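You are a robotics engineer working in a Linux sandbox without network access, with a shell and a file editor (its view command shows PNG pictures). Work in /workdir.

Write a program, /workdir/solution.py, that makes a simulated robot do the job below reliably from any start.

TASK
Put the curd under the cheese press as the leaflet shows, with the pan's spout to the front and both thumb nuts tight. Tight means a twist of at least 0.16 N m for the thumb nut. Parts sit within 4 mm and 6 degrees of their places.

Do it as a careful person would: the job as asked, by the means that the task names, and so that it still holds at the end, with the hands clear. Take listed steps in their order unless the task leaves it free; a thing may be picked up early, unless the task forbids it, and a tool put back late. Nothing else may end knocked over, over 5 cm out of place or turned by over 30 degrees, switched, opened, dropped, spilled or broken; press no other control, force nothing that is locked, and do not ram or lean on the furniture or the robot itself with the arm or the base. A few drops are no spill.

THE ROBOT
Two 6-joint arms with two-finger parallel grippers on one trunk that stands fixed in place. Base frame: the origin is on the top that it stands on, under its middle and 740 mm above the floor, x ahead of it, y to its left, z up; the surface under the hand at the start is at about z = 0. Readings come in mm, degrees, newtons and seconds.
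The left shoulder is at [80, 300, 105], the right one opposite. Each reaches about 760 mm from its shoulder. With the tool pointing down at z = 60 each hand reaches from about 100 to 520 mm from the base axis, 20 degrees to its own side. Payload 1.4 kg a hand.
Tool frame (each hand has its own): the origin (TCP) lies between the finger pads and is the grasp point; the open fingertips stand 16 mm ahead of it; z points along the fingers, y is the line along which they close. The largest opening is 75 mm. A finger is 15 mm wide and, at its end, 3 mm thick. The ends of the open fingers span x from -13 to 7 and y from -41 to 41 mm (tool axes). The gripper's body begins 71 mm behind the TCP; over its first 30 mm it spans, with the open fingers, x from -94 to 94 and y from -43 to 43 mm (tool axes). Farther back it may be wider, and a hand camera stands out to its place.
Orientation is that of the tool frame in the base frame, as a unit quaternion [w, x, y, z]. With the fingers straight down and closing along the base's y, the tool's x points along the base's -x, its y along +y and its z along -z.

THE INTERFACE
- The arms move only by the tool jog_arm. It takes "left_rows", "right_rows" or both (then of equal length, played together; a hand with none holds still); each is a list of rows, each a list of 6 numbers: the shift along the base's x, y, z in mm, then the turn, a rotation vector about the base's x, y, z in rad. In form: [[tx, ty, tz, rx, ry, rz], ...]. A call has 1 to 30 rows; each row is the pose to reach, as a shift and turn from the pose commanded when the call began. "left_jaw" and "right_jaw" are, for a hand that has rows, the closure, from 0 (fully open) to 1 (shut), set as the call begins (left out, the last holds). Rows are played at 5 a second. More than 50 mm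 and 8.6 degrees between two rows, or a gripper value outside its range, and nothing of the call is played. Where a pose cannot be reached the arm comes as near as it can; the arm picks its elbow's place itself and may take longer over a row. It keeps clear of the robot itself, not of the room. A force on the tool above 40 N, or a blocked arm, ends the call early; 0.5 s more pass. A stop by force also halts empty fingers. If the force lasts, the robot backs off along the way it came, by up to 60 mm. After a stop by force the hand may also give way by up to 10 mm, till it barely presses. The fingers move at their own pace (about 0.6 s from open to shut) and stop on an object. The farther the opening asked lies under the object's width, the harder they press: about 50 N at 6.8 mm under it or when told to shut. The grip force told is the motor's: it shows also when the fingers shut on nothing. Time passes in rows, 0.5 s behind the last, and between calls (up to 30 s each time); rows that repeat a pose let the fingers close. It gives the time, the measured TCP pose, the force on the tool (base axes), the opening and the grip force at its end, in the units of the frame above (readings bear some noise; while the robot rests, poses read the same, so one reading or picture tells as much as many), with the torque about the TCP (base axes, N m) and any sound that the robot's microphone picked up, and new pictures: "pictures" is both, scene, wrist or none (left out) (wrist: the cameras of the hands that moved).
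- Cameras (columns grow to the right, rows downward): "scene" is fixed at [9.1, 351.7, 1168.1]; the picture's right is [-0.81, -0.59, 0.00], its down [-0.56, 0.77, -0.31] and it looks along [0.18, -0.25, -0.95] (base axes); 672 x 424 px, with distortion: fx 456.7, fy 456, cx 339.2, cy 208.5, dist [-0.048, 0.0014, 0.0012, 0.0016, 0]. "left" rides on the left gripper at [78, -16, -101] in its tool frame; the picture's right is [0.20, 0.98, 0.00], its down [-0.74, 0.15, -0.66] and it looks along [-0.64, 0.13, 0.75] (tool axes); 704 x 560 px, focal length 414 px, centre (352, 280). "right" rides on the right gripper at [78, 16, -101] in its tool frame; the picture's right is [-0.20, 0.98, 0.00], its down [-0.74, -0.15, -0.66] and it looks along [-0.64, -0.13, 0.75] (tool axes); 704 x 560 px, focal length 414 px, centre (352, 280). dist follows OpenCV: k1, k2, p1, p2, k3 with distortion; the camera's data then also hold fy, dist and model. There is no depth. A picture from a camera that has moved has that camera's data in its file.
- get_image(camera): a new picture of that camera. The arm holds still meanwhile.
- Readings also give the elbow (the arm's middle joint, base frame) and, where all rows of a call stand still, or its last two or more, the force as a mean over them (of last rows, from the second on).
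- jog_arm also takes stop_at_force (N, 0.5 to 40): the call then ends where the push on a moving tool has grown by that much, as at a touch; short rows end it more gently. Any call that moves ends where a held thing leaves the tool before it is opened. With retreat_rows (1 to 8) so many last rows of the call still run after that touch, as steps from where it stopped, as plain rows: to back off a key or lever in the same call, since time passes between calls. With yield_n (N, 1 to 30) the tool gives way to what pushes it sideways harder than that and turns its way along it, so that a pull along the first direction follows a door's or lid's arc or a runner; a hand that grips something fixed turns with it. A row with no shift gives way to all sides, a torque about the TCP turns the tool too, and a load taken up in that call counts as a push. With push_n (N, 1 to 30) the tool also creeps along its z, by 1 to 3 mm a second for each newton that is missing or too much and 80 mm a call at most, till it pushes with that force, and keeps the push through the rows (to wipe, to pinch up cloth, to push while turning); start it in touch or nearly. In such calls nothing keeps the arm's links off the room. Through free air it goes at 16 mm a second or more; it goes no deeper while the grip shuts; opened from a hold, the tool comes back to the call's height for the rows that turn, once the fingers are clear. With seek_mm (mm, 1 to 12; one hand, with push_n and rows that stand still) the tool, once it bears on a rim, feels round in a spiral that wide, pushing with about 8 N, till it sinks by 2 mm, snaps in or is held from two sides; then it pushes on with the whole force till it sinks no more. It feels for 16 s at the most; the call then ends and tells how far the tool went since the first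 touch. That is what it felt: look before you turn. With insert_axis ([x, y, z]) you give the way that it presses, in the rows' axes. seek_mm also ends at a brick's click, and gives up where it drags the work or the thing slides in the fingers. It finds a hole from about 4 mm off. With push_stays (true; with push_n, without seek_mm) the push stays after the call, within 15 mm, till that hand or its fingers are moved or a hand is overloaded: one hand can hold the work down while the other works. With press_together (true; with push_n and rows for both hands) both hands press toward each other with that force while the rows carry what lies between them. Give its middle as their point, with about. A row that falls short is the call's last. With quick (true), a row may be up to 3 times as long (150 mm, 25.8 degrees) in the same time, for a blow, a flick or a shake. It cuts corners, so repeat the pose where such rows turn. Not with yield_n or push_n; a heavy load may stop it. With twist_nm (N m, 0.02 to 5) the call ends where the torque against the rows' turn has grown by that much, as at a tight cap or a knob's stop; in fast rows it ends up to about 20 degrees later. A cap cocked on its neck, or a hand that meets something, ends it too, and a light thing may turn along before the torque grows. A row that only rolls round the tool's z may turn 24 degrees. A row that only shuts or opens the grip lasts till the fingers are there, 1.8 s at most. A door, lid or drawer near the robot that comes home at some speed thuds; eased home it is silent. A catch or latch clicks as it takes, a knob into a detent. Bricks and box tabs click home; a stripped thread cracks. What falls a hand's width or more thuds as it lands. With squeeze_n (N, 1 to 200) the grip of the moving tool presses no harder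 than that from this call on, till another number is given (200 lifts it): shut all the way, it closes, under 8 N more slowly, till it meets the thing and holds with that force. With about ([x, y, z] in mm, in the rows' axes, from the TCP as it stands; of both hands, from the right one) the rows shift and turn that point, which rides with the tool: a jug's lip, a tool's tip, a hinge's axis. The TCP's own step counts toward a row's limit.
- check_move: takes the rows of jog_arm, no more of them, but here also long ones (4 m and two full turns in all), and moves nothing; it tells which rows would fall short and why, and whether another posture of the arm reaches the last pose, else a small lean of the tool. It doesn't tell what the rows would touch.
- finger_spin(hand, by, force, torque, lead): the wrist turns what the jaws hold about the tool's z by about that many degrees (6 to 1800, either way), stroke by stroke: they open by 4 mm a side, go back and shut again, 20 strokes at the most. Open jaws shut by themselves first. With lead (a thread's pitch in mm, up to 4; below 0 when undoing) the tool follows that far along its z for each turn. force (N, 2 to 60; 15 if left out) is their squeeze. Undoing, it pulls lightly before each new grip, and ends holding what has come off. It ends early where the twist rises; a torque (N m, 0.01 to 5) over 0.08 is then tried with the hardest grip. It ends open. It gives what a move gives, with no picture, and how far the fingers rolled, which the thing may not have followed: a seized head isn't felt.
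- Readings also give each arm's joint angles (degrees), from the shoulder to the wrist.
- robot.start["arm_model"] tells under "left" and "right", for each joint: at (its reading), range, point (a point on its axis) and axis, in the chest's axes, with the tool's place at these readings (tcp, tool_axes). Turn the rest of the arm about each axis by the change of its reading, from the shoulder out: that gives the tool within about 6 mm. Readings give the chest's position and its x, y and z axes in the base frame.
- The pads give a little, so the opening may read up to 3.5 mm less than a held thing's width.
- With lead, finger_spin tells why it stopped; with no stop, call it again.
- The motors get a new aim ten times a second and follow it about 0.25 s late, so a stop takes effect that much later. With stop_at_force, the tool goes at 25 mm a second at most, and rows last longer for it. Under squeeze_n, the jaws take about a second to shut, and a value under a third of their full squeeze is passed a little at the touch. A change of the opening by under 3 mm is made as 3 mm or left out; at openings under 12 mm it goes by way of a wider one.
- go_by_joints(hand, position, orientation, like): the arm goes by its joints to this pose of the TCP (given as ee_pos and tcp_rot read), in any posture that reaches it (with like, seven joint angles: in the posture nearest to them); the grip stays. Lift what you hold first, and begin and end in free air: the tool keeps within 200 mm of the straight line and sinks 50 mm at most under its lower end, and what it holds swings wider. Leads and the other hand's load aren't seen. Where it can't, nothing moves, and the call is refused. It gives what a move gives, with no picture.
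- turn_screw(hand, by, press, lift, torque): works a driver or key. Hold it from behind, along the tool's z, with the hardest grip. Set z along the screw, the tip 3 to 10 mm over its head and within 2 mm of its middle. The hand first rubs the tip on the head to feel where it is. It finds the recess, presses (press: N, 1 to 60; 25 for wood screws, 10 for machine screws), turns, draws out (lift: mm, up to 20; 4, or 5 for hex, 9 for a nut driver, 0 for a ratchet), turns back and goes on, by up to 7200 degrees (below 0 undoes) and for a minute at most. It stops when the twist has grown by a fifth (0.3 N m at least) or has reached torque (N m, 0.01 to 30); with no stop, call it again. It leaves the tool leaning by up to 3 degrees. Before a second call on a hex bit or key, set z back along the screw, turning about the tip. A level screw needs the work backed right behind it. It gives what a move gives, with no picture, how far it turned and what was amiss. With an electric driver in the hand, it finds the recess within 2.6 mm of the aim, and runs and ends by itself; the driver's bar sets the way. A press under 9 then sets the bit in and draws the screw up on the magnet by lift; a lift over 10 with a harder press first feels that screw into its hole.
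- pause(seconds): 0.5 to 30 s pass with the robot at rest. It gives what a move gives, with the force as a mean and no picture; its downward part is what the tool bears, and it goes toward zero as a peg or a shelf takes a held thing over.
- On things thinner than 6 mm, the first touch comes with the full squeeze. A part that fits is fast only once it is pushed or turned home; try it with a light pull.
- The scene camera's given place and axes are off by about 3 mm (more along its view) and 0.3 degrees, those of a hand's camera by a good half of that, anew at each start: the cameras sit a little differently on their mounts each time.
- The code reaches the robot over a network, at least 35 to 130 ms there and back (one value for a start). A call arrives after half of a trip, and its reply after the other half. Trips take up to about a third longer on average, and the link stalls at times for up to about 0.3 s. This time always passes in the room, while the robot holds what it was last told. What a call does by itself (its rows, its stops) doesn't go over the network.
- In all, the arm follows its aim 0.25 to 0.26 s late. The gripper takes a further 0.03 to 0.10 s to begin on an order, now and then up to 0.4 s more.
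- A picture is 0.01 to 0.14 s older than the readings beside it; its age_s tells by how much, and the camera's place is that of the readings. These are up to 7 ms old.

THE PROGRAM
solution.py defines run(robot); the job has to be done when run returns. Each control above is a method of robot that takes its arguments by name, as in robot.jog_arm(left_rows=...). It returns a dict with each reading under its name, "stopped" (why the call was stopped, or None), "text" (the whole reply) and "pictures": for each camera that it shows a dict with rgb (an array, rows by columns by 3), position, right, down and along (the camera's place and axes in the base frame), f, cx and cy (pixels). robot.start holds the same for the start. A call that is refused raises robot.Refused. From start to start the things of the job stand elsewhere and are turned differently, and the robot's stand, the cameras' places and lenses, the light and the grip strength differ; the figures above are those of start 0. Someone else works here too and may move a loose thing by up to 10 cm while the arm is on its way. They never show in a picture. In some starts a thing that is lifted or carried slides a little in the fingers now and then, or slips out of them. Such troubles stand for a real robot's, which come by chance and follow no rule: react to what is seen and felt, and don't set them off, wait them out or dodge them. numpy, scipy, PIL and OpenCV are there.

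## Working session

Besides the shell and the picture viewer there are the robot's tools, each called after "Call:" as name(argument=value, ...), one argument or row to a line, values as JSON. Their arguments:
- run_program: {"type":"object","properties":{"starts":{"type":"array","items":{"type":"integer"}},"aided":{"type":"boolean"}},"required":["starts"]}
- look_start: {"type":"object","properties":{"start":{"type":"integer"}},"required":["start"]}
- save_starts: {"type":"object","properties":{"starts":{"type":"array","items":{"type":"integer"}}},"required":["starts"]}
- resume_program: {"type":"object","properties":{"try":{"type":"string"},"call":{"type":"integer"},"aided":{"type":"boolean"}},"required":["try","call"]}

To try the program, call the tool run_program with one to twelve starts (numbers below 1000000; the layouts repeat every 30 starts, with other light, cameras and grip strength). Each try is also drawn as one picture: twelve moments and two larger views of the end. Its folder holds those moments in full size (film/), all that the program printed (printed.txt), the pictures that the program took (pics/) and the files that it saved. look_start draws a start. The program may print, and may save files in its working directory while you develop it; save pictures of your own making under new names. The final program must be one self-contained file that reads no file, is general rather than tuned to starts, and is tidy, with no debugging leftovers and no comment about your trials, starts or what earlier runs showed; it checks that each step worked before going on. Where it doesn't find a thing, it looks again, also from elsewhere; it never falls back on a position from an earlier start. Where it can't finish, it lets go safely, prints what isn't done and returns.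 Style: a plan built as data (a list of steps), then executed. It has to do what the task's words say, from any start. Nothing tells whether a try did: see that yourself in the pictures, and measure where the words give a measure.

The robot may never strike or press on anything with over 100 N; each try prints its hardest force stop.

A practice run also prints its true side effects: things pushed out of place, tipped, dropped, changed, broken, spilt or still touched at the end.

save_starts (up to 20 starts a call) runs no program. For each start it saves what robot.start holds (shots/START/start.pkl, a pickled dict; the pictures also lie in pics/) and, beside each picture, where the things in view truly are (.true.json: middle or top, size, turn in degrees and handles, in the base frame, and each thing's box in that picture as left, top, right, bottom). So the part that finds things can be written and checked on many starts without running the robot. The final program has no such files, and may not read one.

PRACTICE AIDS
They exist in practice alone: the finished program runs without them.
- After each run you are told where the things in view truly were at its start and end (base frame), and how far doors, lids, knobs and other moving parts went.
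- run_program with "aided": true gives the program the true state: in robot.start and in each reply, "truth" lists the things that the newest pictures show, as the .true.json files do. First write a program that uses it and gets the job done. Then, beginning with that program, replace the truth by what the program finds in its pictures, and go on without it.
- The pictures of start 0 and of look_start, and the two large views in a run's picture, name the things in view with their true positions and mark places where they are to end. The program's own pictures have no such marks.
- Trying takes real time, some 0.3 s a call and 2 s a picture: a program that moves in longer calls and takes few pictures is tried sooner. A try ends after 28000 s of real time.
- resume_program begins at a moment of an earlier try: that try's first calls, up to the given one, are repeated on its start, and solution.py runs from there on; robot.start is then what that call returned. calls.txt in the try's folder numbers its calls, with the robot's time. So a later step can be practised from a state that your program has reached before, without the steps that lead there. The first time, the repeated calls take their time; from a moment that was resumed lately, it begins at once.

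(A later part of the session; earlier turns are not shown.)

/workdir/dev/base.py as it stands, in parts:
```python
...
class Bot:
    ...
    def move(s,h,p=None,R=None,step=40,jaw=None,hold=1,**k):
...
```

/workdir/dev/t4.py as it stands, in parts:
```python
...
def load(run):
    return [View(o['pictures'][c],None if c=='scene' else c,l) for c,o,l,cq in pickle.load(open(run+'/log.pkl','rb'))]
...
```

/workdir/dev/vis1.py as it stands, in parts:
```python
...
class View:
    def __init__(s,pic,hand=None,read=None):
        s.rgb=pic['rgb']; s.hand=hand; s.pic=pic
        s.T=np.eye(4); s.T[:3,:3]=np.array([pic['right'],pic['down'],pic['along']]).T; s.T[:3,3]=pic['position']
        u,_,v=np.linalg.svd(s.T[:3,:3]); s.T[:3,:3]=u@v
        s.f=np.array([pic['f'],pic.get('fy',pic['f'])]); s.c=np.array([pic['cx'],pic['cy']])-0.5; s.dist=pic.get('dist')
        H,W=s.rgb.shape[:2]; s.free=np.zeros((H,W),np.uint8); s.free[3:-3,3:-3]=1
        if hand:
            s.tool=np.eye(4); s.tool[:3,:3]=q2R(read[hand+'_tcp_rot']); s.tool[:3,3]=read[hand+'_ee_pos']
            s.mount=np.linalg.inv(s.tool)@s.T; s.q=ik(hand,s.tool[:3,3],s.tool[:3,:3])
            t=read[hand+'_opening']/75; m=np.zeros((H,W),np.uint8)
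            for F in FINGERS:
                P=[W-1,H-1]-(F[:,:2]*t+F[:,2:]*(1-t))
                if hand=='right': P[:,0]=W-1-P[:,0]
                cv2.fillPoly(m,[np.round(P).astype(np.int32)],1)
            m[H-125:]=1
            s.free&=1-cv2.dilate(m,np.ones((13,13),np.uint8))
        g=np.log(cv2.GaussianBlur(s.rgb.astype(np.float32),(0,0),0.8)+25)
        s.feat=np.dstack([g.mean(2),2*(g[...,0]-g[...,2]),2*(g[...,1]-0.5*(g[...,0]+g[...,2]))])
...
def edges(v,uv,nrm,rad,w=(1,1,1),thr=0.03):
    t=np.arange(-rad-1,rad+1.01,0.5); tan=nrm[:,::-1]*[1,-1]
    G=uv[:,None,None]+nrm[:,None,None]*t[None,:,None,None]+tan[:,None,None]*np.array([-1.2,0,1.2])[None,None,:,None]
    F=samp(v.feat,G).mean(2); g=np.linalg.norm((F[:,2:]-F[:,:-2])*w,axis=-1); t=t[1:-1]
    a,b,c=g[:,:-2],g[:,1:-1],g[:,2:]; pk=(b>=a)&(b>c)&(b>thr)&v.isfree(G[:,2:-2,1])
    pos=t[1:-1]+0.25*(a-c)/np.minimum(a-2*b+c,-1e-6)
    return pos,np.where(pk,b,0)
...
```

```bash
cd /workdir; df -h . | tail -1; mkdir -p dev/src; cat > dev/src/a_geom.py <<'E'
"""Assemble the cheese press: pan, mould, follower, cross bar, two springs, two thumb nuts.

The parts are found in the scene picture and measured by fitting their outlines to the hand
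cameras' pictures. The press is fixed, so it also serves to calibrate both arms.
Lengths are in mm and angles in radians; poses are 4 x 4 matrices.
"""
from functools import cached_property

import cv2
import numpy as np
from numpy.linalg import inv, norm
from scipy.optimize import least_squares
from scipy.sparse.csgraph import dijkstra
from scipy.spatial.transform import Rotation

DEG = np.pi / 180
RNG = np.random.default_rng(0)


class Trouble(Exception):
    """An action did not work out; the step it belongs to may be tried again."""


# ---------------------------------------------------------------- geometry

def unit(v):
    return v / np.maximum(norm(v, axis=-1, keepdims=True), 1e-9)


def wrap(angle):
    return (angle + np.pi) % (2 * np.pi) - np.pi


def turn(axis, angle):
    """Poses that turn about the x (0), y (1) or z (2) axis."""
    T = np.tile(np.eye(4), np.shape(angle) + (1, 1))
    i, j = (axis + 1) % 3, (axis + 2) % 3
    T[..., i, i] = T[..., j, j] = np.cos(angle)
    T[..., j, i] = np.sin(angle)
    T[..., i, j] = -np.sin(angle)
    return T


def shift(x=0.0, y=0.0, z=0.0):
    p = np.stack(np.broadcast_arrays(x, y, z), -1)
    T = np.tile(np.eye(4), p.shape[:-1] + (1, 1))
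    T[..., :3, 3] = p
    return T


def upright(state):
    """Poses of (x, y, z, yaw)."""
    x, y, z, yaw = np.moveaxis(np.asarray(state, float), -1, 0)
    return shift(x, y, z) @ turn(2, yaw)


def state_of(T):
    return np.r_[T[:3, 3], np.arctan2(T[1, 0] - T[0, 1], T[0, 0] + T[1, 1])]


def twist(x):
    """Poses of (shift, rotation vector)."""
    x = np.asarray(x, float)
    T = shift(*np.moveaxis(x[..., :3], -1, 0))
    R = Rotation.from_rotvec(x[..., 3:].reshape(-1, 3)).as_matrix()
    T[..., :3, :3] = R.reshape(x.shape[:-1] + (3, 3))
    return T


def untwist(T):
    r = Rotation.from_matrix(T[..., :3, :3].reshape(-1, 3, 3)).as_rotvec()
    return np.concatenate([T[..., :3, 3], r.reshape(T.shape[:-2] + (3,))], -1)


def step_between(A, B):
    """Shift and turn from pose A to pose B, in the base's axes."""
    step = untwist(B @ inv(A))
    step[..., :3] = B[..., :3, 3] - A[..., :3, 3]
    return step


def stepped(T, step):
    S = twist(step)
    out = S @ T
    out[..., :3, 3] = T[..., :3, 3] + S[..., :3, 3]
    return out


def moved(T, points):
    return points @ np.swapaxes(T[..., :3, :3], -1, -2) + T[..., None, :3, 3]


def lean_of(T):
    return np.arccos(np.clip(T[2, 2], -1, 1))


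def spread(mm, degrees):
    """Covariance of a pose from its standard deviations."""
    return np.diag(np.r_[np.broadcast_to(mm, 3), np.broadcast_to(degrees, 3) * DEG] ** 2)


def spaced(length, step, least=1):
    n = max(least, int(length / step))
    return (np.arange(n) + 0.5) / n


def ball_hits(balls, eye, points):
    """Which of the points lie behind one of the balls (x, y, z, radius)."""
    rays = points - eye
    length = norm(rays, axis=1)[:, None]
    centres = balls[:, :3] - eye
    along = rays @ centres.T / length
    miss = (centres ** 2).sum(1) - along ** 2
    return ((miss < balls[:, 3] ** 2) & (along > 0) & (along < length)).any(1)


class Box:
    """A block with rounded edges; `axes` names the edge directions that show in pictures."""

    def __init__(self, x, y, z, bevel=0.0, frame=np.eye(4), axes=(0, 1, 2)):
        span = np.sort(np.array([x, y, z], float), axis=1)
        self.frame = frame @ shift(*span.mean(1))
        self.back = inv(self.frame)
        self.half = (span[:, 1] - span[:, 0]) / 2
        self.bevel, self.axes = bevel, axes

    def outline(self, eye, step):
        eye, I = moved(self.back, eye[None])[0], np.eye(3)
        for a in self.axes:
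            b, c = (a + 1) % 3, (a + 2) % 3
            along = (2 * spaced(2 * self.half[a], step) - 1)[:, None] * I[a] * self.half[a]
            for u, v in ((I[b], I[c]), (I[b], -I[c]), (-I[b], I[c]), (-I[b], -I[c])):
                facing = int(eye @ u > self.half[b]) + int(eye @ v > self.half[c])
                if not facing:
                    continue
                core = (u + v) * (self.half - self.bevel)
                out = unit(u + v)
                if facing == 1:
                    side = unit(np.cross(I[a], eye - core))
                    out = side * np.sign(side @ out)
                points = moved(self.frame, along + core + out * self.bevel)
                yield points, np.tile(self.frame[:3, a], (len(points), 1))

    def hides(self, eye, points, end):
        start = moved(self.back, eye[None])
        rays = moved(self.back, points) - start + 1e-9
        half = self.half - 0.35 - 0.6 * self.bevel
        a, b = (-half - start) / rays, (half - start) / rays
        return np.minimum(a, b).max(1).clip(0) < np.minimum(np.maximum(a, b).min(1), end)

    def distance(self, points):
        d = abs(moved(self.back, points)) - self.half
        return norm(d.clip(0), axis=-1) + d.max(-1).clip(None, 0)

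    def fill(self, step):
        axes = [np.linspace(-h, h, int(2 * h / step) + 2) for h in self.half]
        return moved(self.frame, np.stack(np.meshgrid(*axes), -1).reshape(-1, 3))


class Cylinder:
    """An upright cylinder or tube; of no height, it is a ring drawn on a face."""

    def __init__(self, radius, z, at=(0, 0), bore=0.0, bevel=0.0, rims=(0, 1), sides=True):
        self.radius, self.z, self.bore, self.bevel = radius, z, bore, bevel
        self.centre = np.array([*at, 0.0])
        self.flat = z[0] == z[1]
        self.rims, self.sides = ((1,), False) if self.flat else (rims, sides)

    def outline(self, eye, step):
        eye, up = eye - self.centre, np.array([0, 0, 1.0])
        a = 2 * np.pi * spaced(2 * np.pi * self.radius, step, 12)
        radial = np.c_[np.cos(a), np.sin(a), 0 * a]
        tangent = np.cross(up, radial)
        for rim in self.rims:
            face = up * (2 * rim - 1)
            core = radial * (self.radius - self.bevel) + up * self.z[rim] - face * self.bevel
            wall, lid = ((eye - core) * radial).sum(1) > 0, (eye - core) @ face > 0
            out, side = unit(radial + face), unit(np.cross(tangent, eye - core))
            side *= np.sign((side * out).sum(1))[:, None]
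            points = core + np.where((wall != lid)[:, None], side, out) * self.bevel
            shown = lid if self.flat else wall | lid
            yield points[shown] + self.centre, tangent[shown]
            if self.bore and lid.all():
                yield radial * self.bore + up * self.z[rim] + self.centre, tangent
        away = np.hypot(eye[0], eye[1])
        if self.sides and away > 1.5 * self.radius:
            height = self.z[1] - self.z[0]
            z = (self.z[0] + height * spaced(height, step))[:, None] * up
            for sign in (-1, 1):
                a = np.arctan2(eye[1], eye[0]) + sign * np.arccos(self.radius / away)
                foot = self.centre + self.radius * np.array([np.cos(a), np.sin(a), 0])
                yield foot + z, np.tile(up, (len(z), 1))

    def hides(self, eye, points, end):
        if self.flat:
            return np.zeros(len(points), bool)
        start, rays = eye - self.centre, points - eye + 1e-9
        a, b = (rays[:, :2] ** 2).sum(1), rays[:, :2] @ start[:2]

        def crossing(radius):
            root = np.sqrt((b * b - a * (start[:2] @ start[:2] - radius ** 2)).clip(0))
            return (-b - root) / a, (-b + root) / a

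        skin = 0.35 + 0.6 * self.bevel
        ends = (np.array([[self.z[0] + skin], [self.z[1] - skin]]) - start[2]) / rays[:, 2]
        enter, leave = crossing(self.radius - skin)
        enter = np.maximum(ends.min(0), enter).clip(0)
        leave = np.minimum(np.minimum(ends.max(0), leave), end)
        hit = enter < leave
        if self.bore:
            first, last = crossing(self.bore + 0.35)
            hit &= (enter < first) | (last < leave)
        return hit

    def distance(self, points):
        p = points - self.centre
        r = np.hypot(p[..., 0], p[..., 1])
        side = np.maximum(r - self.radius, self.bore - r) if self.bore else r - self.radius
        lid = np.maximum(self.z[0] - p[..., 2], p[..., 2] - self.z[1])
        return np.hypot(side.clip(0), lid.clip(0)) + np.maximum(side, lid).clip(None, 0)

    def fill(self, step):
        a = 2 * np.pi * spaced(2 * np.pi * self.radius, step, 8)
        ring = np.c_[np.cos(a), np.sin(a), 0 * a] * self.radius
        levels = np.linspace(*self.z, int((self.z[1] - self.z[0]) / (2 * step)) + 2)
        foot = np.vstack([ring[::2] / 2, [0, 0, 0]]) + [0, 0, self.z[0]]
        return np.vstack([foot] + [ring + [0, 0, z] for z in levels]) + self.centre


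E
cat > dev/src/b_parts.py <<'E'
# ---------------------------------------------------------------- the things
# Each has its origin under its middle. Assembled, all share the press's axes: the rods stand
# on the y axis and the front is toward -x.

ROD_Y, ROD_TOP, THREAD_FOOT = 95.0, 196.5, 168.0
DECK, PAN_FLOOR, CURD_TOP, MOULD_RIM, BOSS_TOP = 20.0, 2.0, 55.0, 82.0, 48.0
BAR_HEIGHT, SPRING_HEIGHT, NUT_HEIGHT = 20.0, 30.0, 14.0
SIGNS = (1, -1)


def press_solids():
    solids = [Box((-72, 72), (-125, 125), (0, DECK), 1.2)]
    for s in SIGNS:
        at = (0, s * ROD_Y)
        solids += [Cylinder(6.5, (DECK, DECK + 5), at, rims=(), sides=False),
                   Cylinder(4, (DECK + 6, THREAD_FOOT), at, rims=()),
                   Cylinder(4, (THREAD_FOOT, ROD_TOP), at, bevel=0.8)]
        for t in SIGNS:
            z = (DECK, DECK + 6.5)
            solids += [Cylinder(4.5, (DECK + 0.5,) * 2, (t * 56, s * 110)),
                       Box((t * 59, t * 66.5), (s * 47, s * 65), z, 0.7, axes=(0, 1)),
                       Box((t * 41, t * 66.5), (s * 65, s * 72), z, 0.7, axes=(0, 1))]
    return solids


def pan_solids():
    solids = [Box((-58, 58), (-64, 64), (0, PAN_FLOOR), axes=()),
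              Box((-84, -58), (-11, 11), (0, PAN_FLOOR), axes=(1,)),
              Box((56, 58), (-64, 64), (0, 20), axes=(1, 2))]
    for s in SIGNS:
        solids += [Box((-58, 58), (s * 62, s * 64), (0, 20), axes=(0,)),
                   Box((-58, -56), (s * 11, s * 64), (0, 20), axes=(1, 2)),
                   Box((-84, -58), (s * 11, s * 13), (0, 9), axes=(0,))]
    for k in range(6):
        lug = turn(2, (30 + 60 * k) * DEG)
        solids.append(Box((46.5, 49.5), (-7, 7), (PAN_FLOOR, 7), frame=lug, axes=(1,)))
    return solids


def leaflet_solids():
    board = shift(-96, 0, 0) @ turn(1, 28 * DEG)
    return [Box((0, 3), (-210, 210), (0, 300), frame=board),
            Box((-90, 96), (-200, 200), (0, 4), axes=())]


SOLIDS = {
    "press": press_solids(),
    "leaflet": leaflet_solids(),
    "pan": pan_solids(),
    "mould": [Cylinder(45, (0, MOULD_RIM), bore=42), Cylinder(41.6, (2, CURD_TOP), rims=(1,), sides=False)],
    "follower": [Cylinder(41, (0, 12)), Cylinder(21, (12, BOSS_TOP)), Cylinder(5, (BOSS_TOP, 60), rims=())],
    "bar": [Box((-15, 15), (-115, 115), (0, BAR_HEIGHT))]
           + [Cylinder(r, (BAR_HEIGHT,) * 2, (0, y)) for r, y in ((4.6, ROD_Y), (5.6, 0), (4.6, -ROD_Y))],
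    "spring": [Cylinder(8.6, (0, SPRING_HEIGHT), bore=5.6, bevel=1.2)],
    "nut": [Cylinder(14.8, (5, NUT_HEIGHT), bore=4), Cylinder(8.6, (0, 5), rims=(0,))],
}
HULLS = {
    "press": Box((-72, 72), (-125, 125), (0, DECK)),
    "leaflet": SOLIDS["leaflet"][0],
    "pan": Box((-58, 58), (-64, 64), (0, 20)),
    "mould": Cylinder(45, (0, MOULD_RIM)),
    "follower": Cylinder(41, (0, 12)),
    "bar": Box((-15, 15), (-115, 115), (0, BAR_HEIGHT)),
    "spring": Cylinder(9, (0, SPRING_HEIGHT)),
    "nut": Cylinder(15, (0, NUT_HEIGHT)),
}
ROUND = ("mould", "follower", "spring", "nut")


class Thing:
    """A thing and where it is: in the base frame or, while `holder` has it, in that tool's."""

    def __init__(self, kind, pose):
        self.kind, self.pose, self.solids = kind, pose, SOLIDS[kind]
        self.holder = None
        self.mounted = False
        self.body = np.vstack([s.fill(14) for s in self.solids])
        self.size = norm(self.body, axis=1).max()

    @property
    def world(self):
        return self.holder.tool @ self.pose if self.holder else self.pose

    def outline(self, eye, step):
        """Points and directions of the edges that face an eye, all in the thing's own frame."""
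        pieces = [piece for s in self.solids for piece in s.outline(eye, step)]
        points, tangents = (np.vstack(column) for column in zip(*pieces))
        shown = ~self.hides(eye, points)
        return points[shown], tangents[shown]

    def hides(self, eye, points):
        end = 1 - 1 / norm(points - eye, axis=1)
        return np.any([s.hides(eye, points, end) for s in self.solids], axis=0)

    def distance(self, points):
        local = moved(inv(self.world), points.reshape(-1, 3))
        d = norm(local, axis=1) - self.size
        near = d < 90
        d[near] = np.min([s.distance(local[near]) for s in self.solids], axis=0)
        return d.reshape(points.shape[:-1])


E
cat > dev/src/c_arm.py <<'E'
# ---------------------------------------------------------------- the arms

SIDES = {"left": 1, "right": -1}
UPPER_ARM, FOREARM, FOREARM_BEND, WRIST = 264.0, 252.2, 13.77 * DEG, 74.0
WRIST_TO_TCP = shift(44, 0, 166.3)
JOINT_RANGE = np.array([[-148, 173], [-88, 118], [2, 175], [-88, 88], [2, 178], [-118, 118]]) * DEG
JOINT_REACH = np.array([400, 400, 350, 240, 170, 110])
MAX_OPENING = 75.0
LEFT_CAMERA = np.array([[0.2030, -0.7388, -0.6426, 77.7], [0.9792, 0.1529, 0.1334, -16.1],
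                        [-0.0003, -0.6564, 0.7544, -101.25], [0, 0, 0, 1]])
# A finger as rows of balls: height along the tool's z, thickness, places along its x.
FINGER_BALLS = [(14, 3.5, (-5, 0, 6)), (8, 5, (-10, -2, 6)), (0, 7, (-16, -5, 5)), (-10, 9, (-24, -10, 4)),
                (-22, 13, (-34, -16, 3)), (-36, 18, (-46, -22, 2)), (-56, 25, (-82, -54, -27, 0))]
HAND_BALLS = np.array([(x, y, -72, 16) for x in (-80, -54, -27, 0) for y in (-28, 0, 28)]
                      + [(-44, 0, z, 33) for z in (-105, -135, -165)]
                      + [(10, -3, -112, 9), (28, -6, -111, 9), (46, -10, -110, 9), (64, -13, -109, 9),
                         (87, -17, -108, 21)], float)
ROBOT_FIXTURES = [Cylinder(52, (0, 120), (5, 0)), Cylinder(45, (120, 900), (-15, 0))] + [
    solid for s in SIGNS for solid in (Cylinder(48, (0, 135), (60, s * 300)),
                                       Box((5, 85), (s * 200, s * 400), (0, 10)))]
# What an arm's readings leave out: joint offsets, sag per N m, and the camera's seat on its mount.
ERROR_MEAN = np.r_[np.zeros(6), np.array([0.05, 0.08, 0.15, 0.1]) * DEG, np.zeros(6)]
ERROR_SPREAD = np.r_[np.array([1, 1, 1.2, 2, 2, 3]) * DEG, np.array([0.08, 0.1, 0.2, 0.2]) * DEG,
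                     np.full(3, 1.2), np.full(3, 0.2 * DEG)]


def tool_pointing(yaw, tilt):
    """Fingers down, then tilted away from the camera, toward the direction `yaw`."""
    return turn(2, yaw) @ turn(1, np.pi - tilt)


def hand_balls(side, opening):
    fingers = [(x, s * (opening + thick) / 2, z, thick / 2)
               for z, thick, row in FINGER_BALLS for x in row for s in SIGNS]
    return np.vstack([fingers, HAND_BALLS * [1, side, 1, 1]])


class Arm:
    """One arm's kinematics, its calibration and its last readings."""

    def __init__(self, hand):
        self.hand, self.side = hand, SIDES[hand]
        self.root = shift(60, 300 * self.side, 105)
        self.mount = np.diag([1, self.side, 1, 1]) @ LEFT_CAMERA @ np.diag([self.side, 1, 1, 1])
        self.error = ERROR_MEAN.copy()
        self.fix = np.eye(4)
        self.load = None
        self.command = self.reading = self.q = self.opening = self.force = self.torque = None

    def read(self, reply):
        w, *xyz = reply[self.hand + "_tcp_rot"]
        self.reading = twist(np.r_[reply[self.hand + "_ee_pos"], Rotation.from_quat([*xyz, w]).as_rotvec()])
        self.q = self.solve(self.reading)
        if np.isnan(self.q).any():
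            self.q = np.delete(reply[self.hand + "_joint angles"], 2) * DEG
        self.opening = reply[self.hand + "_opening"]
        self.force = np.array(reply[self.hand + "_ft_force"])
        self.torque = np.array(reply[self.hand + "_wrist_torque"])

    def chain(self, q):
        """Frames of the shoulder, elbow, forearm's end, wrist and tool."""
        q = np.moveaxis(np.asarray(q), -1, 0)
        shoulder = self.root @ turn(2, -self.side * q[0]) @ shift(20) @ turn(1, q[1])
        elbow = shoulder @ shift(z=UPPER_ARM) @ turn(1, q[2] - FOREARM_BEND)
        end = elbow @ shift(z=FOREARM) @ turn(1, q[3] + FOREARM_BEND)
        wrist = end @ shift(z=WRIST)
        tool = wrist @ turn(0, -self.side * (q[4] - np.pi / 2)) @ turn(2, -self.side * q[5]) @ WRIST_TO_TCP
        return shoulder, elbow, end, wrist, tool

    def solve(self, T):
        """Joint angles of tool poses; NaN where out of reach."""
        w = (inv(self.root) @ T @ inv(WRIST_TO_TCP))[..., :3, 3]
        swing = np.arctan2(w[..., 1], w[..., 0])
        M = turn(2, -swing) @ T
        pitch = np.arctan2(M[..., 0, 2], M[..., 2, 2]) % (2 * np.pi)
        r = np.hypot(w[..., 0], w[..., 1]) - 20 - WRIST * np.sin(pitch)
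        z = w[..., 2] - WRIST * np.cos(pitch)
        cosine = (r * r + z * z - UPPER_ARM ** 2 - FOREARM ** 2) / (2 * UPPER_ARM * FOREARM)
        bend = np.arccos(np.where(abs(cosine) < 0.995, cosine, np.nan))
        lift = np.arctan2(r, z) - np.arctan2(FOREARM * np.sin(bend), UPPER_ARM + FOREARM * np.cos(bend))
        return np.stack([-self.side * swing, lift, bend + FOREARM_BEND, pitch - lift - bend - FOREARM_BEND,
                         np.pi / 2 + self.side * np.arcsin(M[..., 1, 2].clip(-1, 1)),
                         -self.side * np.arctan2(M[..., 1, 0], M[..., 1, 1])], -1)

    def slack(self, q, error):
        """True joint angles less the read ones."""
        frames = self.chain(q)
        joints = [f[..., :3, 3] for f in frames[:4]]
        hand = (frames[4] @ shift(-34, 0, -96))[..., :3, 3]
        weights = [((joints[0] + joints[1]) / 2, 14), ((joints[1] + joints[2]) / 2, 10), (joints[3], 6), (hand, 8)]
        axes = [frames[0][..., :3, 1]] * 3 + [-self.side * frames[3][..., :3, 0]]
        slack = np.zeros(np.shape(q)) + error[:6]
        for j, axis in enumerate(axes):
            moment = sum(np.cross(p - joints[j], [0, 0, -newtons / 1000]) for p, newtons in weights[j:])
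            slack[..., j + 1] += error[6 + j] * (moment * axis).sum(-1)
        return slack

    def model(self, q, error):
        return self.chain(q + self.slack(q, error))[4]

    def lens(self, error):
        return self.mount @ twist(error[10:])

    def tool_at(self, q):
        return self.model(q, self.error) @ self.fix

    def joints_for(self, T):
        """The readings at which the tool truly has these poses."""
        q = self.solve(T @ inv(self.fix))
        return q - self.slack(q - self.error[:6], self.error)

    @property
    def tool(self):
        return self.tool_at(self.q)

    @staticmethod
    def room(q):
        """How far the joints are from their ends."""
        return np.nan_to_num(np.minimum(q - JOINT_RANGE[:, 0], JOINT_RANGE[:, 1] - q).min(-1), nan=-1.0)

    def balls(self, q, opening):
        """Balls (x, y, z, radius) that cover the hand, the forearm and the upper arm."""
        shoulder, elbow, end, wrist, tool = self.chain(q + self.slack(q, self.error))
        covers = [(tool @ self.fix, hand_balls(self.side, opening)),
                  (wrist, [(-62, 0, 0, 40), (0, 0, -WRIST, 44)]),
                  (elbow, [(-58 + 0.23 * z, 0, z, 38) for z in (20, 65, 110, 155, 200)] + [(0, 0, 0, 48)]),
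                  (shoulder, [(0, 0, z, 40) for z in (50, 95, 140, 185, 225)])]
        groups = []
        for frame, local in covers:
            local = np.array(local, float)
            centres = moved(frame, local[:, :3])
            groups.append(np.concatenate([centres, np.broadcast_to(local[:, 3:], centres[..., :1].shape)], -1))
        return groups

    def cover(self):
        return np.vstack(self.balls(self.q, self.opening))


def ball_gap(a, b):
    return (norm(a[..., :, None, :3] - b[..., None, :, :3], axis=-1)
            - a[..., :, None, 3] - b[..., None, :, 3]).min((-1, -2))


E
cat > dev/src/d_vision.py <<'E'
# ---------------------------------------------------------------- pictures

# The fingers in the left camera's picture, turned half round: x, y when open, x, y when shut.
FINGER_OUTLINES = np.array([
    [[235, 326, 344, 347], [245, 325, 354, 346], [255, 301, 362, 322], [269, 108, 376, 115], [269, 0, 376, 0],
     [42, 0, 125, 0], [42, 56, 222, 66], [94, 150, 244, 177], [202, 273, 317, 293]],
    [[465, 367, 346, 347], [475, 367, 356, 347], [524, 316, 375, 295], [691, 199, 469, 177], [720, 160, 480, 136],
     [642, 45, 552, 132], [642, 0, 600, 0], [522, 0, 352, 0], [522, 77, 352, 110]]], float)
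HAND_PICTURE, HAND_FOCAL = (560, 704), 413.5
CHANNELS = np.array([[1 / 3, 1 / 3, 1 / 3], [1, 0, -1], [-0.5, 1, -0.5]], np.float32)
DIRECTIONS = 8


def free_of_fingers(side, opening):
    rows, columns = HAND_PICTURE
    mask = np.zeros(HAND_PICTURE, np.uint8)
    share = opening / MAX_OPENING
    for finger in FINGER_OUTLINES:
        corners = [columns - 1, rows - 1] - (finger[:, :2] * share + finger[:, 2:] * (1 - share))
        cv2.fillPoly(mask, [corners.round().astype(np.int32)], 1)
    mask[rows - 125:] = 1
    return cv2.dilate(mask, np.ones((15, 15), np.uint8))[:, ::side] == 0


def sample(image, pixels):
    flat = pixels.reshape(-1, 2).astype(np.float32)
    grid = np.vstack([flat, np.zeros((-len(flat) % 1024, 2), np.float32)]).reshape(-1, 1024, 2)
    values = cv2.remap(image, grid, None, cv2.INTER_LINEAR, borderMode=cv2.BORDER_REPLICATE)
    return values.reshape(-1, *image.shape[2:])[:len(flat)].reshape(pixels.shape[:-1] + image.shape[2:])


def look_up(image, pixels, *layer):
    u = (pixels[..., 0] + 0.5).astype(int).clip(0, image.shape[1] - 1)
    v = (pixels[..., 1] + 0.5).astype(int).clip(0, image.shape[0] - 1)
    return image[(v, u, *layer)]


class View:
    """A picture, the camera that took it and the robot's parts that may be in the way."""

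    def __init__(self, picture, arm, blockers):
        self.rgb, self.arm, self.blockers = picture["rgb"], arm, blockers
        self.focal = np.array([picture["f"], picture.get("fy", picture["f"])])
        self.centre = np.array([picture["cx"], picture["cy"]]) - 0.5
        self.distortion = picture.get("dist")
        self.free = np.zeros(self.rgb.shape[:2], bool)
        self.free[3:-3, 3:-3] = True
        self.fixed = np.c_[picture["right"], picture["down"], picture["along"], picture["position"]]
        self.fixed = twist(untwist(np.vstack([self.fixed, [0, 0, 0, 1]])))
        if arm:
            self.q = arm.q.copy()
            self.free &= free_of_fingers(arm.side, arm.opening)
        self.responses = {}

    @property
    def camera(self):
        return self.arm.tool_at(self.q) @ self.arm.lens(self.arm.error) if self.arm else self.fixed

    @cached_property
    def colours(self):
        """Brightness and two colour differences."""
        return cv2.GaussianBlur(self.rgb.astype(np.float32), (0, 0), 0.8) @ CHANNELS.T

    @cached_property
    def level(self):
        return cv2.GaussianBlur(self.colours[..., 0], (0, 0), 6) + 25

    def pixels(self, points):
        """Where points, given in the camera's frame, show."""
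        p = points[..., :2] / np.maximum(points[..., 2:], 1)
        if self.distortion is not None:
            k1, k2, p1, p2, k3 = self.distortion
            x, y = p[..., 0], p[..., 1]
            r = np.minimum(x * x + y * y, 2)
            gain = 1 + r * (k1 + r * (k2 + r * k3))
            p = np.stack([x * gain + 2 * p1 * x * y + p2 * (r + 2 * x * x),
                          y * gain + 2 * p2 * x * y + p1 * (r + 2 * y * y)], -1)
        return p * self.focal + self.centre

    def project(self, points):
        return self.pixels(moved(inv(self.camera), points))

    def sees(self, points, things):
        """Which points of the base frame are in the picture and not behind anything."""
        eye = self.camera[:3, 3]
        seen = look_up(self.free, self.project(points)) & ~ball_hits(self.blockers, eye, points)
        for thing in things:
            back = inv(thing.world)
            seen &= ~thing.hides(moved(back, eye[None])[0], moved(back, points))
        return seen

    def edges_of(self, thing, things=(), spacing=3.5, masked=True):
        """The thing's visible edge points, with their pixels and their normals in the picture."""
        relative = inv(self.camera) @ thing.world
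        step = spacing * max(norm(relative[:3, 3]) - thing.size / 2, 80) / self.focal[0]
        points, tangents = thing.outline(inv(relative)[:3, 3], step)
        if masked:
            seen = self.sees(moved(thing.world, points), [t for t in things if t is not thing])
            points, tangents = points[seen], tangents[seen]
        pixels = self.pixels(moved(relative, points))
        along = unit(self.pixels(moved(relative, points + 0.2 * tangents)) - pixels)
        return points, pixels, along[:, ::-1] * [1, -1]

    def crossings(self, pixels, normals, reach):
        """Offsets and strengths of the picture's edges along each normal."""
        offsets = np.arange(-reach - 1, reach + 1.01, 0.5)
        line = pixels[:, None] + normals[:, None] * offsets[:, None]
        sideways = (normals[:, ::-1] * [1, -1])[:, None]
        profile = sum(sample(self.colours, line + sideways * s) for s in (-1.2, 0, 1.2)) / 3
        slope = norm(profile[:, 2:] - profile[:, :-2], axis=-1) / look_up(self.level, pixels)[:, None]
        a, b, c = slope[:, :-2], slope[:, 1:-1], slope[:, 2:]
        peak = (b >= a) & (b > c) & (b > 0.02) & look_up(self.free, line[:, 2:-2])
        return offsets[2:-2] + 0.25 * (a - c) / np.minimum(a - 2 * b + c, -1e-6), np.where(peak, b, 0)

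    def response(self, tolerance):
        """For each direction, how much of an edge there is within `tolerance` pixels."""
        if tolerance not in self.responses:
            gx, gy = (cv2.Sobel(self.colours, cv2.CV_32F, *d) / 8 for d in ((1, 0), (0, 1)))
            xx, yy, xy = (cv2.GaussianBlur((a * b).sum(2), (0, 0), 0.8) for a, b in ((gx, gx), (gy, gy), (gx, gy)))
            strength = (np.sqrt(np.hypot(xx - yy, 2 * xy)) / self.level / 0.06 - 0.25).clip(0, 1) * self.free
            angle = np.arctan2(2 * xy, xx - yy) / 2
            disc = cv2.getStructuringElement(cv2.MORPH_ELLIPSE, (2 * (tolerance // 2) + 1,) * 2)
            layers = [cv2.dilate(strength * np.cos(angle - k * np.pi / DIRECTIONS) ** 12, disc)
                      for k in range(DIRECTIONS)]
            self.responses[tolerance] = cv2.GaussianBlur(np.dstack(layers), (0, 0), tolerance / 2)
        return self.responses[tolerance]

    def match(self, pixels, normals, tolerance):
        """Mean edge response of outlines; the part that is out of sight counts as a poor match."""
        layer = np.round(np.arctan2(normals[..., 1], normals[..., 0]) / np.pi * DIRECTIONS).astype(int)
        values = look_up(self.response(tolerance), pixels, layer % DIRECTIONS)
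        return np.where(look_up(self.free, pixels), values, 0.2).mean(-1)


def search(view, thing, covariance, things=(), count=6000):
    """Move the thing to where, within its covariance, its outline matches the picture best."""
    points, pixels, normals = view.edges_of(thing, things, 6)
    if len(points) < 8:
        return
    keep = RNG.permutation(len(points))[:160]
    points, normals = points[keep], normals[keep]
    relative = inv(view.camera) @ thing.world
    root = np.linalg.cholesky(covariance)
    draws = RNG.normal(size=(count, 6)) * 1.3
    for tolerance in (8, 4, 2, 1):
        shown = view.pixels(moved(relative @ twist(draws @ root.T), points))
        score = view.match(shown, normals, tolerance) - 0.002 * (draws ** 2).sum(1)
        best = draws[np.argsort(-score)[:30]]
        slopes = pixel_slopes(view, relative, points, normals) @ root
        scatter = inv(np.eye(6) * 4 + slopes.T @ slopes / len(points) / (0.35 * tolerance) ** 2 * 3)
        draws = np.repeat(best, 50, axis=0) + RNG.multivariate_normal(np.zeros(6), scatter, 1500)
    thing.pose = thing.pose @ twist(root @ best[0])


def pixel_slopes(view, relative, points, normals):
    """How far edge points move along their normals for each way that their thing can move."""
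    probes = view.pixels(moved(relative @ twist(np.vstack([np.zeros(6), 1e-5 * np.eye(6)])), points))
    return ((probes[1:] - probes[0]) * normals).sum(-1).T / 1e-5


def fit(views, loose, known, reaches=(6, 4, 3, 2)):
    """Adjust things and arms so that the things' outlines lie on the pictures' edges.

    `loose` maps each thing or arm that may be adjusted to its covariance and to the pose that it
    is expected at. The `known` things are outlined as well. Returns the share of each thing's
    outline that found an edge, and each adjusted pose's covariance.
    """
    def get(item):
        return item.fix if isinstance(item, Arm) else item.pose

    def put(item, pose):
        setattr(item, "fix" if isinstance(item, Arm) else "pose", pose)

    blocks = {item: slice(6 * k, 6 * k + 6) for k, item in enumerate(loose)}
    things = list(dict.fromkeys([t for t in loose if isinstance(t, Thing)] + list(known)))
    prior = np.zeros((6 * len(loose),) * 2)
    for item, (covariance, _) in loose.items():
        prior[blocks[item], blocks[item]] = inv(covariance)
    for reach in reaches:
        rows = []
        for view in views:
            for thing in things:
                points, pixels, normals = view.edges_of(thing, things)
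                if len(points) < 4:
                    continue
                slopes = pixel_slopes(view, inv(view.camera) @ thing.world, points, normals)
                jacobian = np.zeros((len(points), len(prior)))
                if thing in loose:
                    jacobian[:, blocks[thing]] += slopes
                for arm, sign in ((thing.holder, 1), (view.arm, -1)):
                    if arm in loose:
                        lever = inv(thing.world) @ arm.tool
                        carry = untwist(lever @ twist(1e-5 * np.eye(6)) @ inv(lever)).T / 1e-5
                        jacobian[:, blocks[arm]] += sign * slopes @ carry
                rows.append((jacobian, *view.crossings(pixels, normals, reach), [thing] * len(points)))
        if not rows:
            return {thing: 0.0 for thing in things}, {item: c for item, (c, _) in loose.items()}
        jacobian, offsets, strengths, owners = (np.concatenate(column) for column in zip(*rows))
        drift = np.concatenate([untwist(inv(expected) @ get(item)) for item, (_, expected) in loose.items()])
        x, every = np.zeros(len(prior)), np.arange(len(jacobian))
        for width in np.linspace(reach / 2 + 0.5, 0.8, 6):
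            nearness = 1 / (1 + ((offsets - (jacobian @ x)[:, None]) / width) ** 2)
            merit = (strengths / 0.12).clip(0, 1) * nearness
            pick = merit.argmax(1)
            weight = (merit * nearness)[every, pick]
            information = jacobian.T @ (jacobian * weight[:, None]) * 0.3 + prior
            x = np.linalg.solve(information, jacobian.T @ (weight * offsets[every, pick]) * 0.3 - prior @ drift)
        for item, block in blocks.items():
            put(item, get(item) @ twist(x[block]))
    found = ((abs(offsets - (jacobian @ x)[:, None]) < 1.2) & (strengths > 0.035)).any(1)
    shares = {thing: found[owners == thing].sum() / max((owners == thing).sum(), 25) for thing in things}
    posterior = inv(information)
    return shares, {item: posterior[block, block] for item, block in blocks.items()}


E
```

```text
/dev/vda        252G  1.7G   80G   3% /
```

```bash
cd /workdir; python3 - <<'E'
s=open('dev/src/d_vision.py').read()
s=s.replace("""                for arm, sign in ((thing.holder, 1), (view.arm, -1)):
                    if arm in loose:
                        lever = inv(thing.world) @ arm.tool
                        carry = untwist(lever @ twist(1e-5 * np.eye(6)) @ inv(lever)).T / 1e-5
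                        jacobian[:, blocks[arm]] += sign * slopes @ carry
""","""                for arm, sign in ((thing.holder, 1), (view.arm, -1)):
                    if arm in loose:
                        jacobian[:, blocks[arm]] += sign * slopes @ carry_over(inv(thing.world) @ arm.tool)
""")
open('dev/src/d_vision.py','w').write(s)
s=open('dev/src/a_geom.py').read()
s=s.replace('''def step_between(''','''def carry_over(T):
    """The matrix that turns small motions of the frame T into those of the frame it is given in."""
    return untwist(T @ twist(1e-5 * np.eye(6)) @ inv(T)).T / 1e-5


def step_between(''')
open('dev/src/a_geom.py','w').write(s)
E
cat > dev/lib.py <<'E'
import glob, pickle, json, sys, time
for _f in sorted(glob.glob('/workdir/dev/src/*.py')): exec(compile(open(_f).read(),_f,'exec'))
np.set_printoptions(precision=2,suppress=True,linewidth=200)
def draw(v,things,im=None,z=2,col=(0,0,255),occ=None):
    if im is None: im=cv2.resize(v.rgb[...,::-1],None,fx=z,fy=z,interpolation=cv2.INTER_CUBIC)
    for t in things:
        for u in v.edges_of(t,things if occ is None else occ)[1]:
            cv2.circle(im,tuple(np.round(((u+.5)*z-.5)*8).astype(int)),7,col,-1,cv2.LINE_AA,3)
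    return im
def true_pose(t):
    k=t['name'].split()[-1]; x,y,_=t['centre']; a=t['yaw']*DEG; z=t['foot_top_z'][0]
    if k=='pan': return k,upright([x,y,z,a+np.pi/2])@shift(13)
    if k in('bar','leaflet'): return k,upright([x,y,z,a+np.pi/2])
    return k,upright([x,y,z,0])
def truth(s):
    out={}
    for c in ('scene','left','right'):
        for t in json.load(open(f'/workdir/shots/{s%30}/pics/000_{c}.true.json'))['things']: out[t['name'],tuple(t['centre'])]=Thing(*true_pose(t))
    return list(out.values())
def start_view(s):
    d=pickle.load(open(f'/workdir/shots/{s}/start.pkl','rb')); arms=[Arm(h) for h in SIDES]
    for a in arms: a.read(d)
    return View(d['pictures']['scene'],None,np.vstack([a.cover() for a in arms]))
E
cat > dev/t10.py <<'E'
exec(open('dev/lib.py').read())
ims=[]
for s in (7,19):
    v=start_view(s); im=draw(v,truth(s))
    for b in v.blockers:
        u=v.project(b[None,:3])[0]; cv2.circle(im,tuple((u*2).astype(int)),int(2*b[3]*v.focal[0]/norm(b[:3]-v.camera[:3,3])),(0,255,0),1)
    for f in ROBOT_FIXTURES:
        for u in v.project(f.fill(14)): cv2.circle(im,tuple((u*2).astype(int)),1,(255,255,0),-1)
    ims.append(im[100:750])
cv2.imwrite('dev/v.png',np.vstack(ims))
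pts={'pan':[[0,0,2],[20,10,2],[-20,-20,2]],'mould':[[0,0,60]],'follower':[[0,0,48],[0,30,12],[0,-30,12]],'bar':[[0,50,20],[0,-50,20]],'nut':[[0,9,14],[0,-9,14],[9,0,14],[-9,0,14]],'spring':[[0,0,15]],'leaflet':[[-50,-190,90]]}
R={k:[] for k in pts}
for s in range(30):
    v=start_view(s); g=np.stack(np.meshgrid(np.arange(100,500,10),np.arange(-550,550,10),[0]),-1).reshape(-1,3).astype(float); g=g[v.sees(g,[])]
    L=np.log(v.rgb.astype(np.float32)+12); tb=np.median(sample(L,v.project(g)),0)
    for t in truth(s):
        P=moved(t.pose,np.array(pts[t.kind],float))
        if v.sees(P,[]).all(): R[t.kind].append(np.median((sample(L,v.project(P))-tb)@CHANNELS.T,0))
for k in R: print(k,len(R[k]),np.percentile(R[k],[0,15,50,85,100],axis=0).T.round(2).tolist())
E
python3 dev/t10.py
```

```text
pan 20 [[0.05, 0.11, 0.21, 0.28, 0.39], [-0.05, -0.01, 0.05, 0.08, 0.09], [-0.02, -0.01, -0.0, 0.0, 0.01]]
mould 27 [[0.27, 0.39, 0.5, 0.58, 0.65], [0.11, 0.29, 0.32, 0.34, 0.36], [0.03, 0.07, 0.08, 0.08, 0.09]]
follower 18 [[0.1, 0.13, 0.23, 0.27, 0.39], [0.46, 0.53, 0.57, 0.62, 0.66], [0.04, 0.05, 0.06, 0.07, 0.07]]
bar 16 [[-0.34, -0.25, -0.17, -0.12, -0.07], [0.15, 0.67, 0.71, 0.76, 0.78], [-0.03, -0.02, -0.02, -0.01, -0.0]]
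nut 46 [[-0.64, -0.35, -0.16, -0.05, 0.1], [0.07, 0.86, 0.96, 1.12, 1.2], [-0.0, 0.19, 0.25, 0.29, 0.32]]
spring 53 [[-1.7, -0.77, -0.1, 0.2, 0.44], [-0.07, -0.02, 0.02, 0.05, 0.12], [-0.02, -0.01, -0.0, 0.0, 0.07]]
leaflet 26 [[-0.5, 0.59, 0.64, 0.68, 0.78], [-0.01, 0.08, 0.1, 0.12, 0.19], [-0.01, -0.0, 0.0, 0.01, 0.04]]
```

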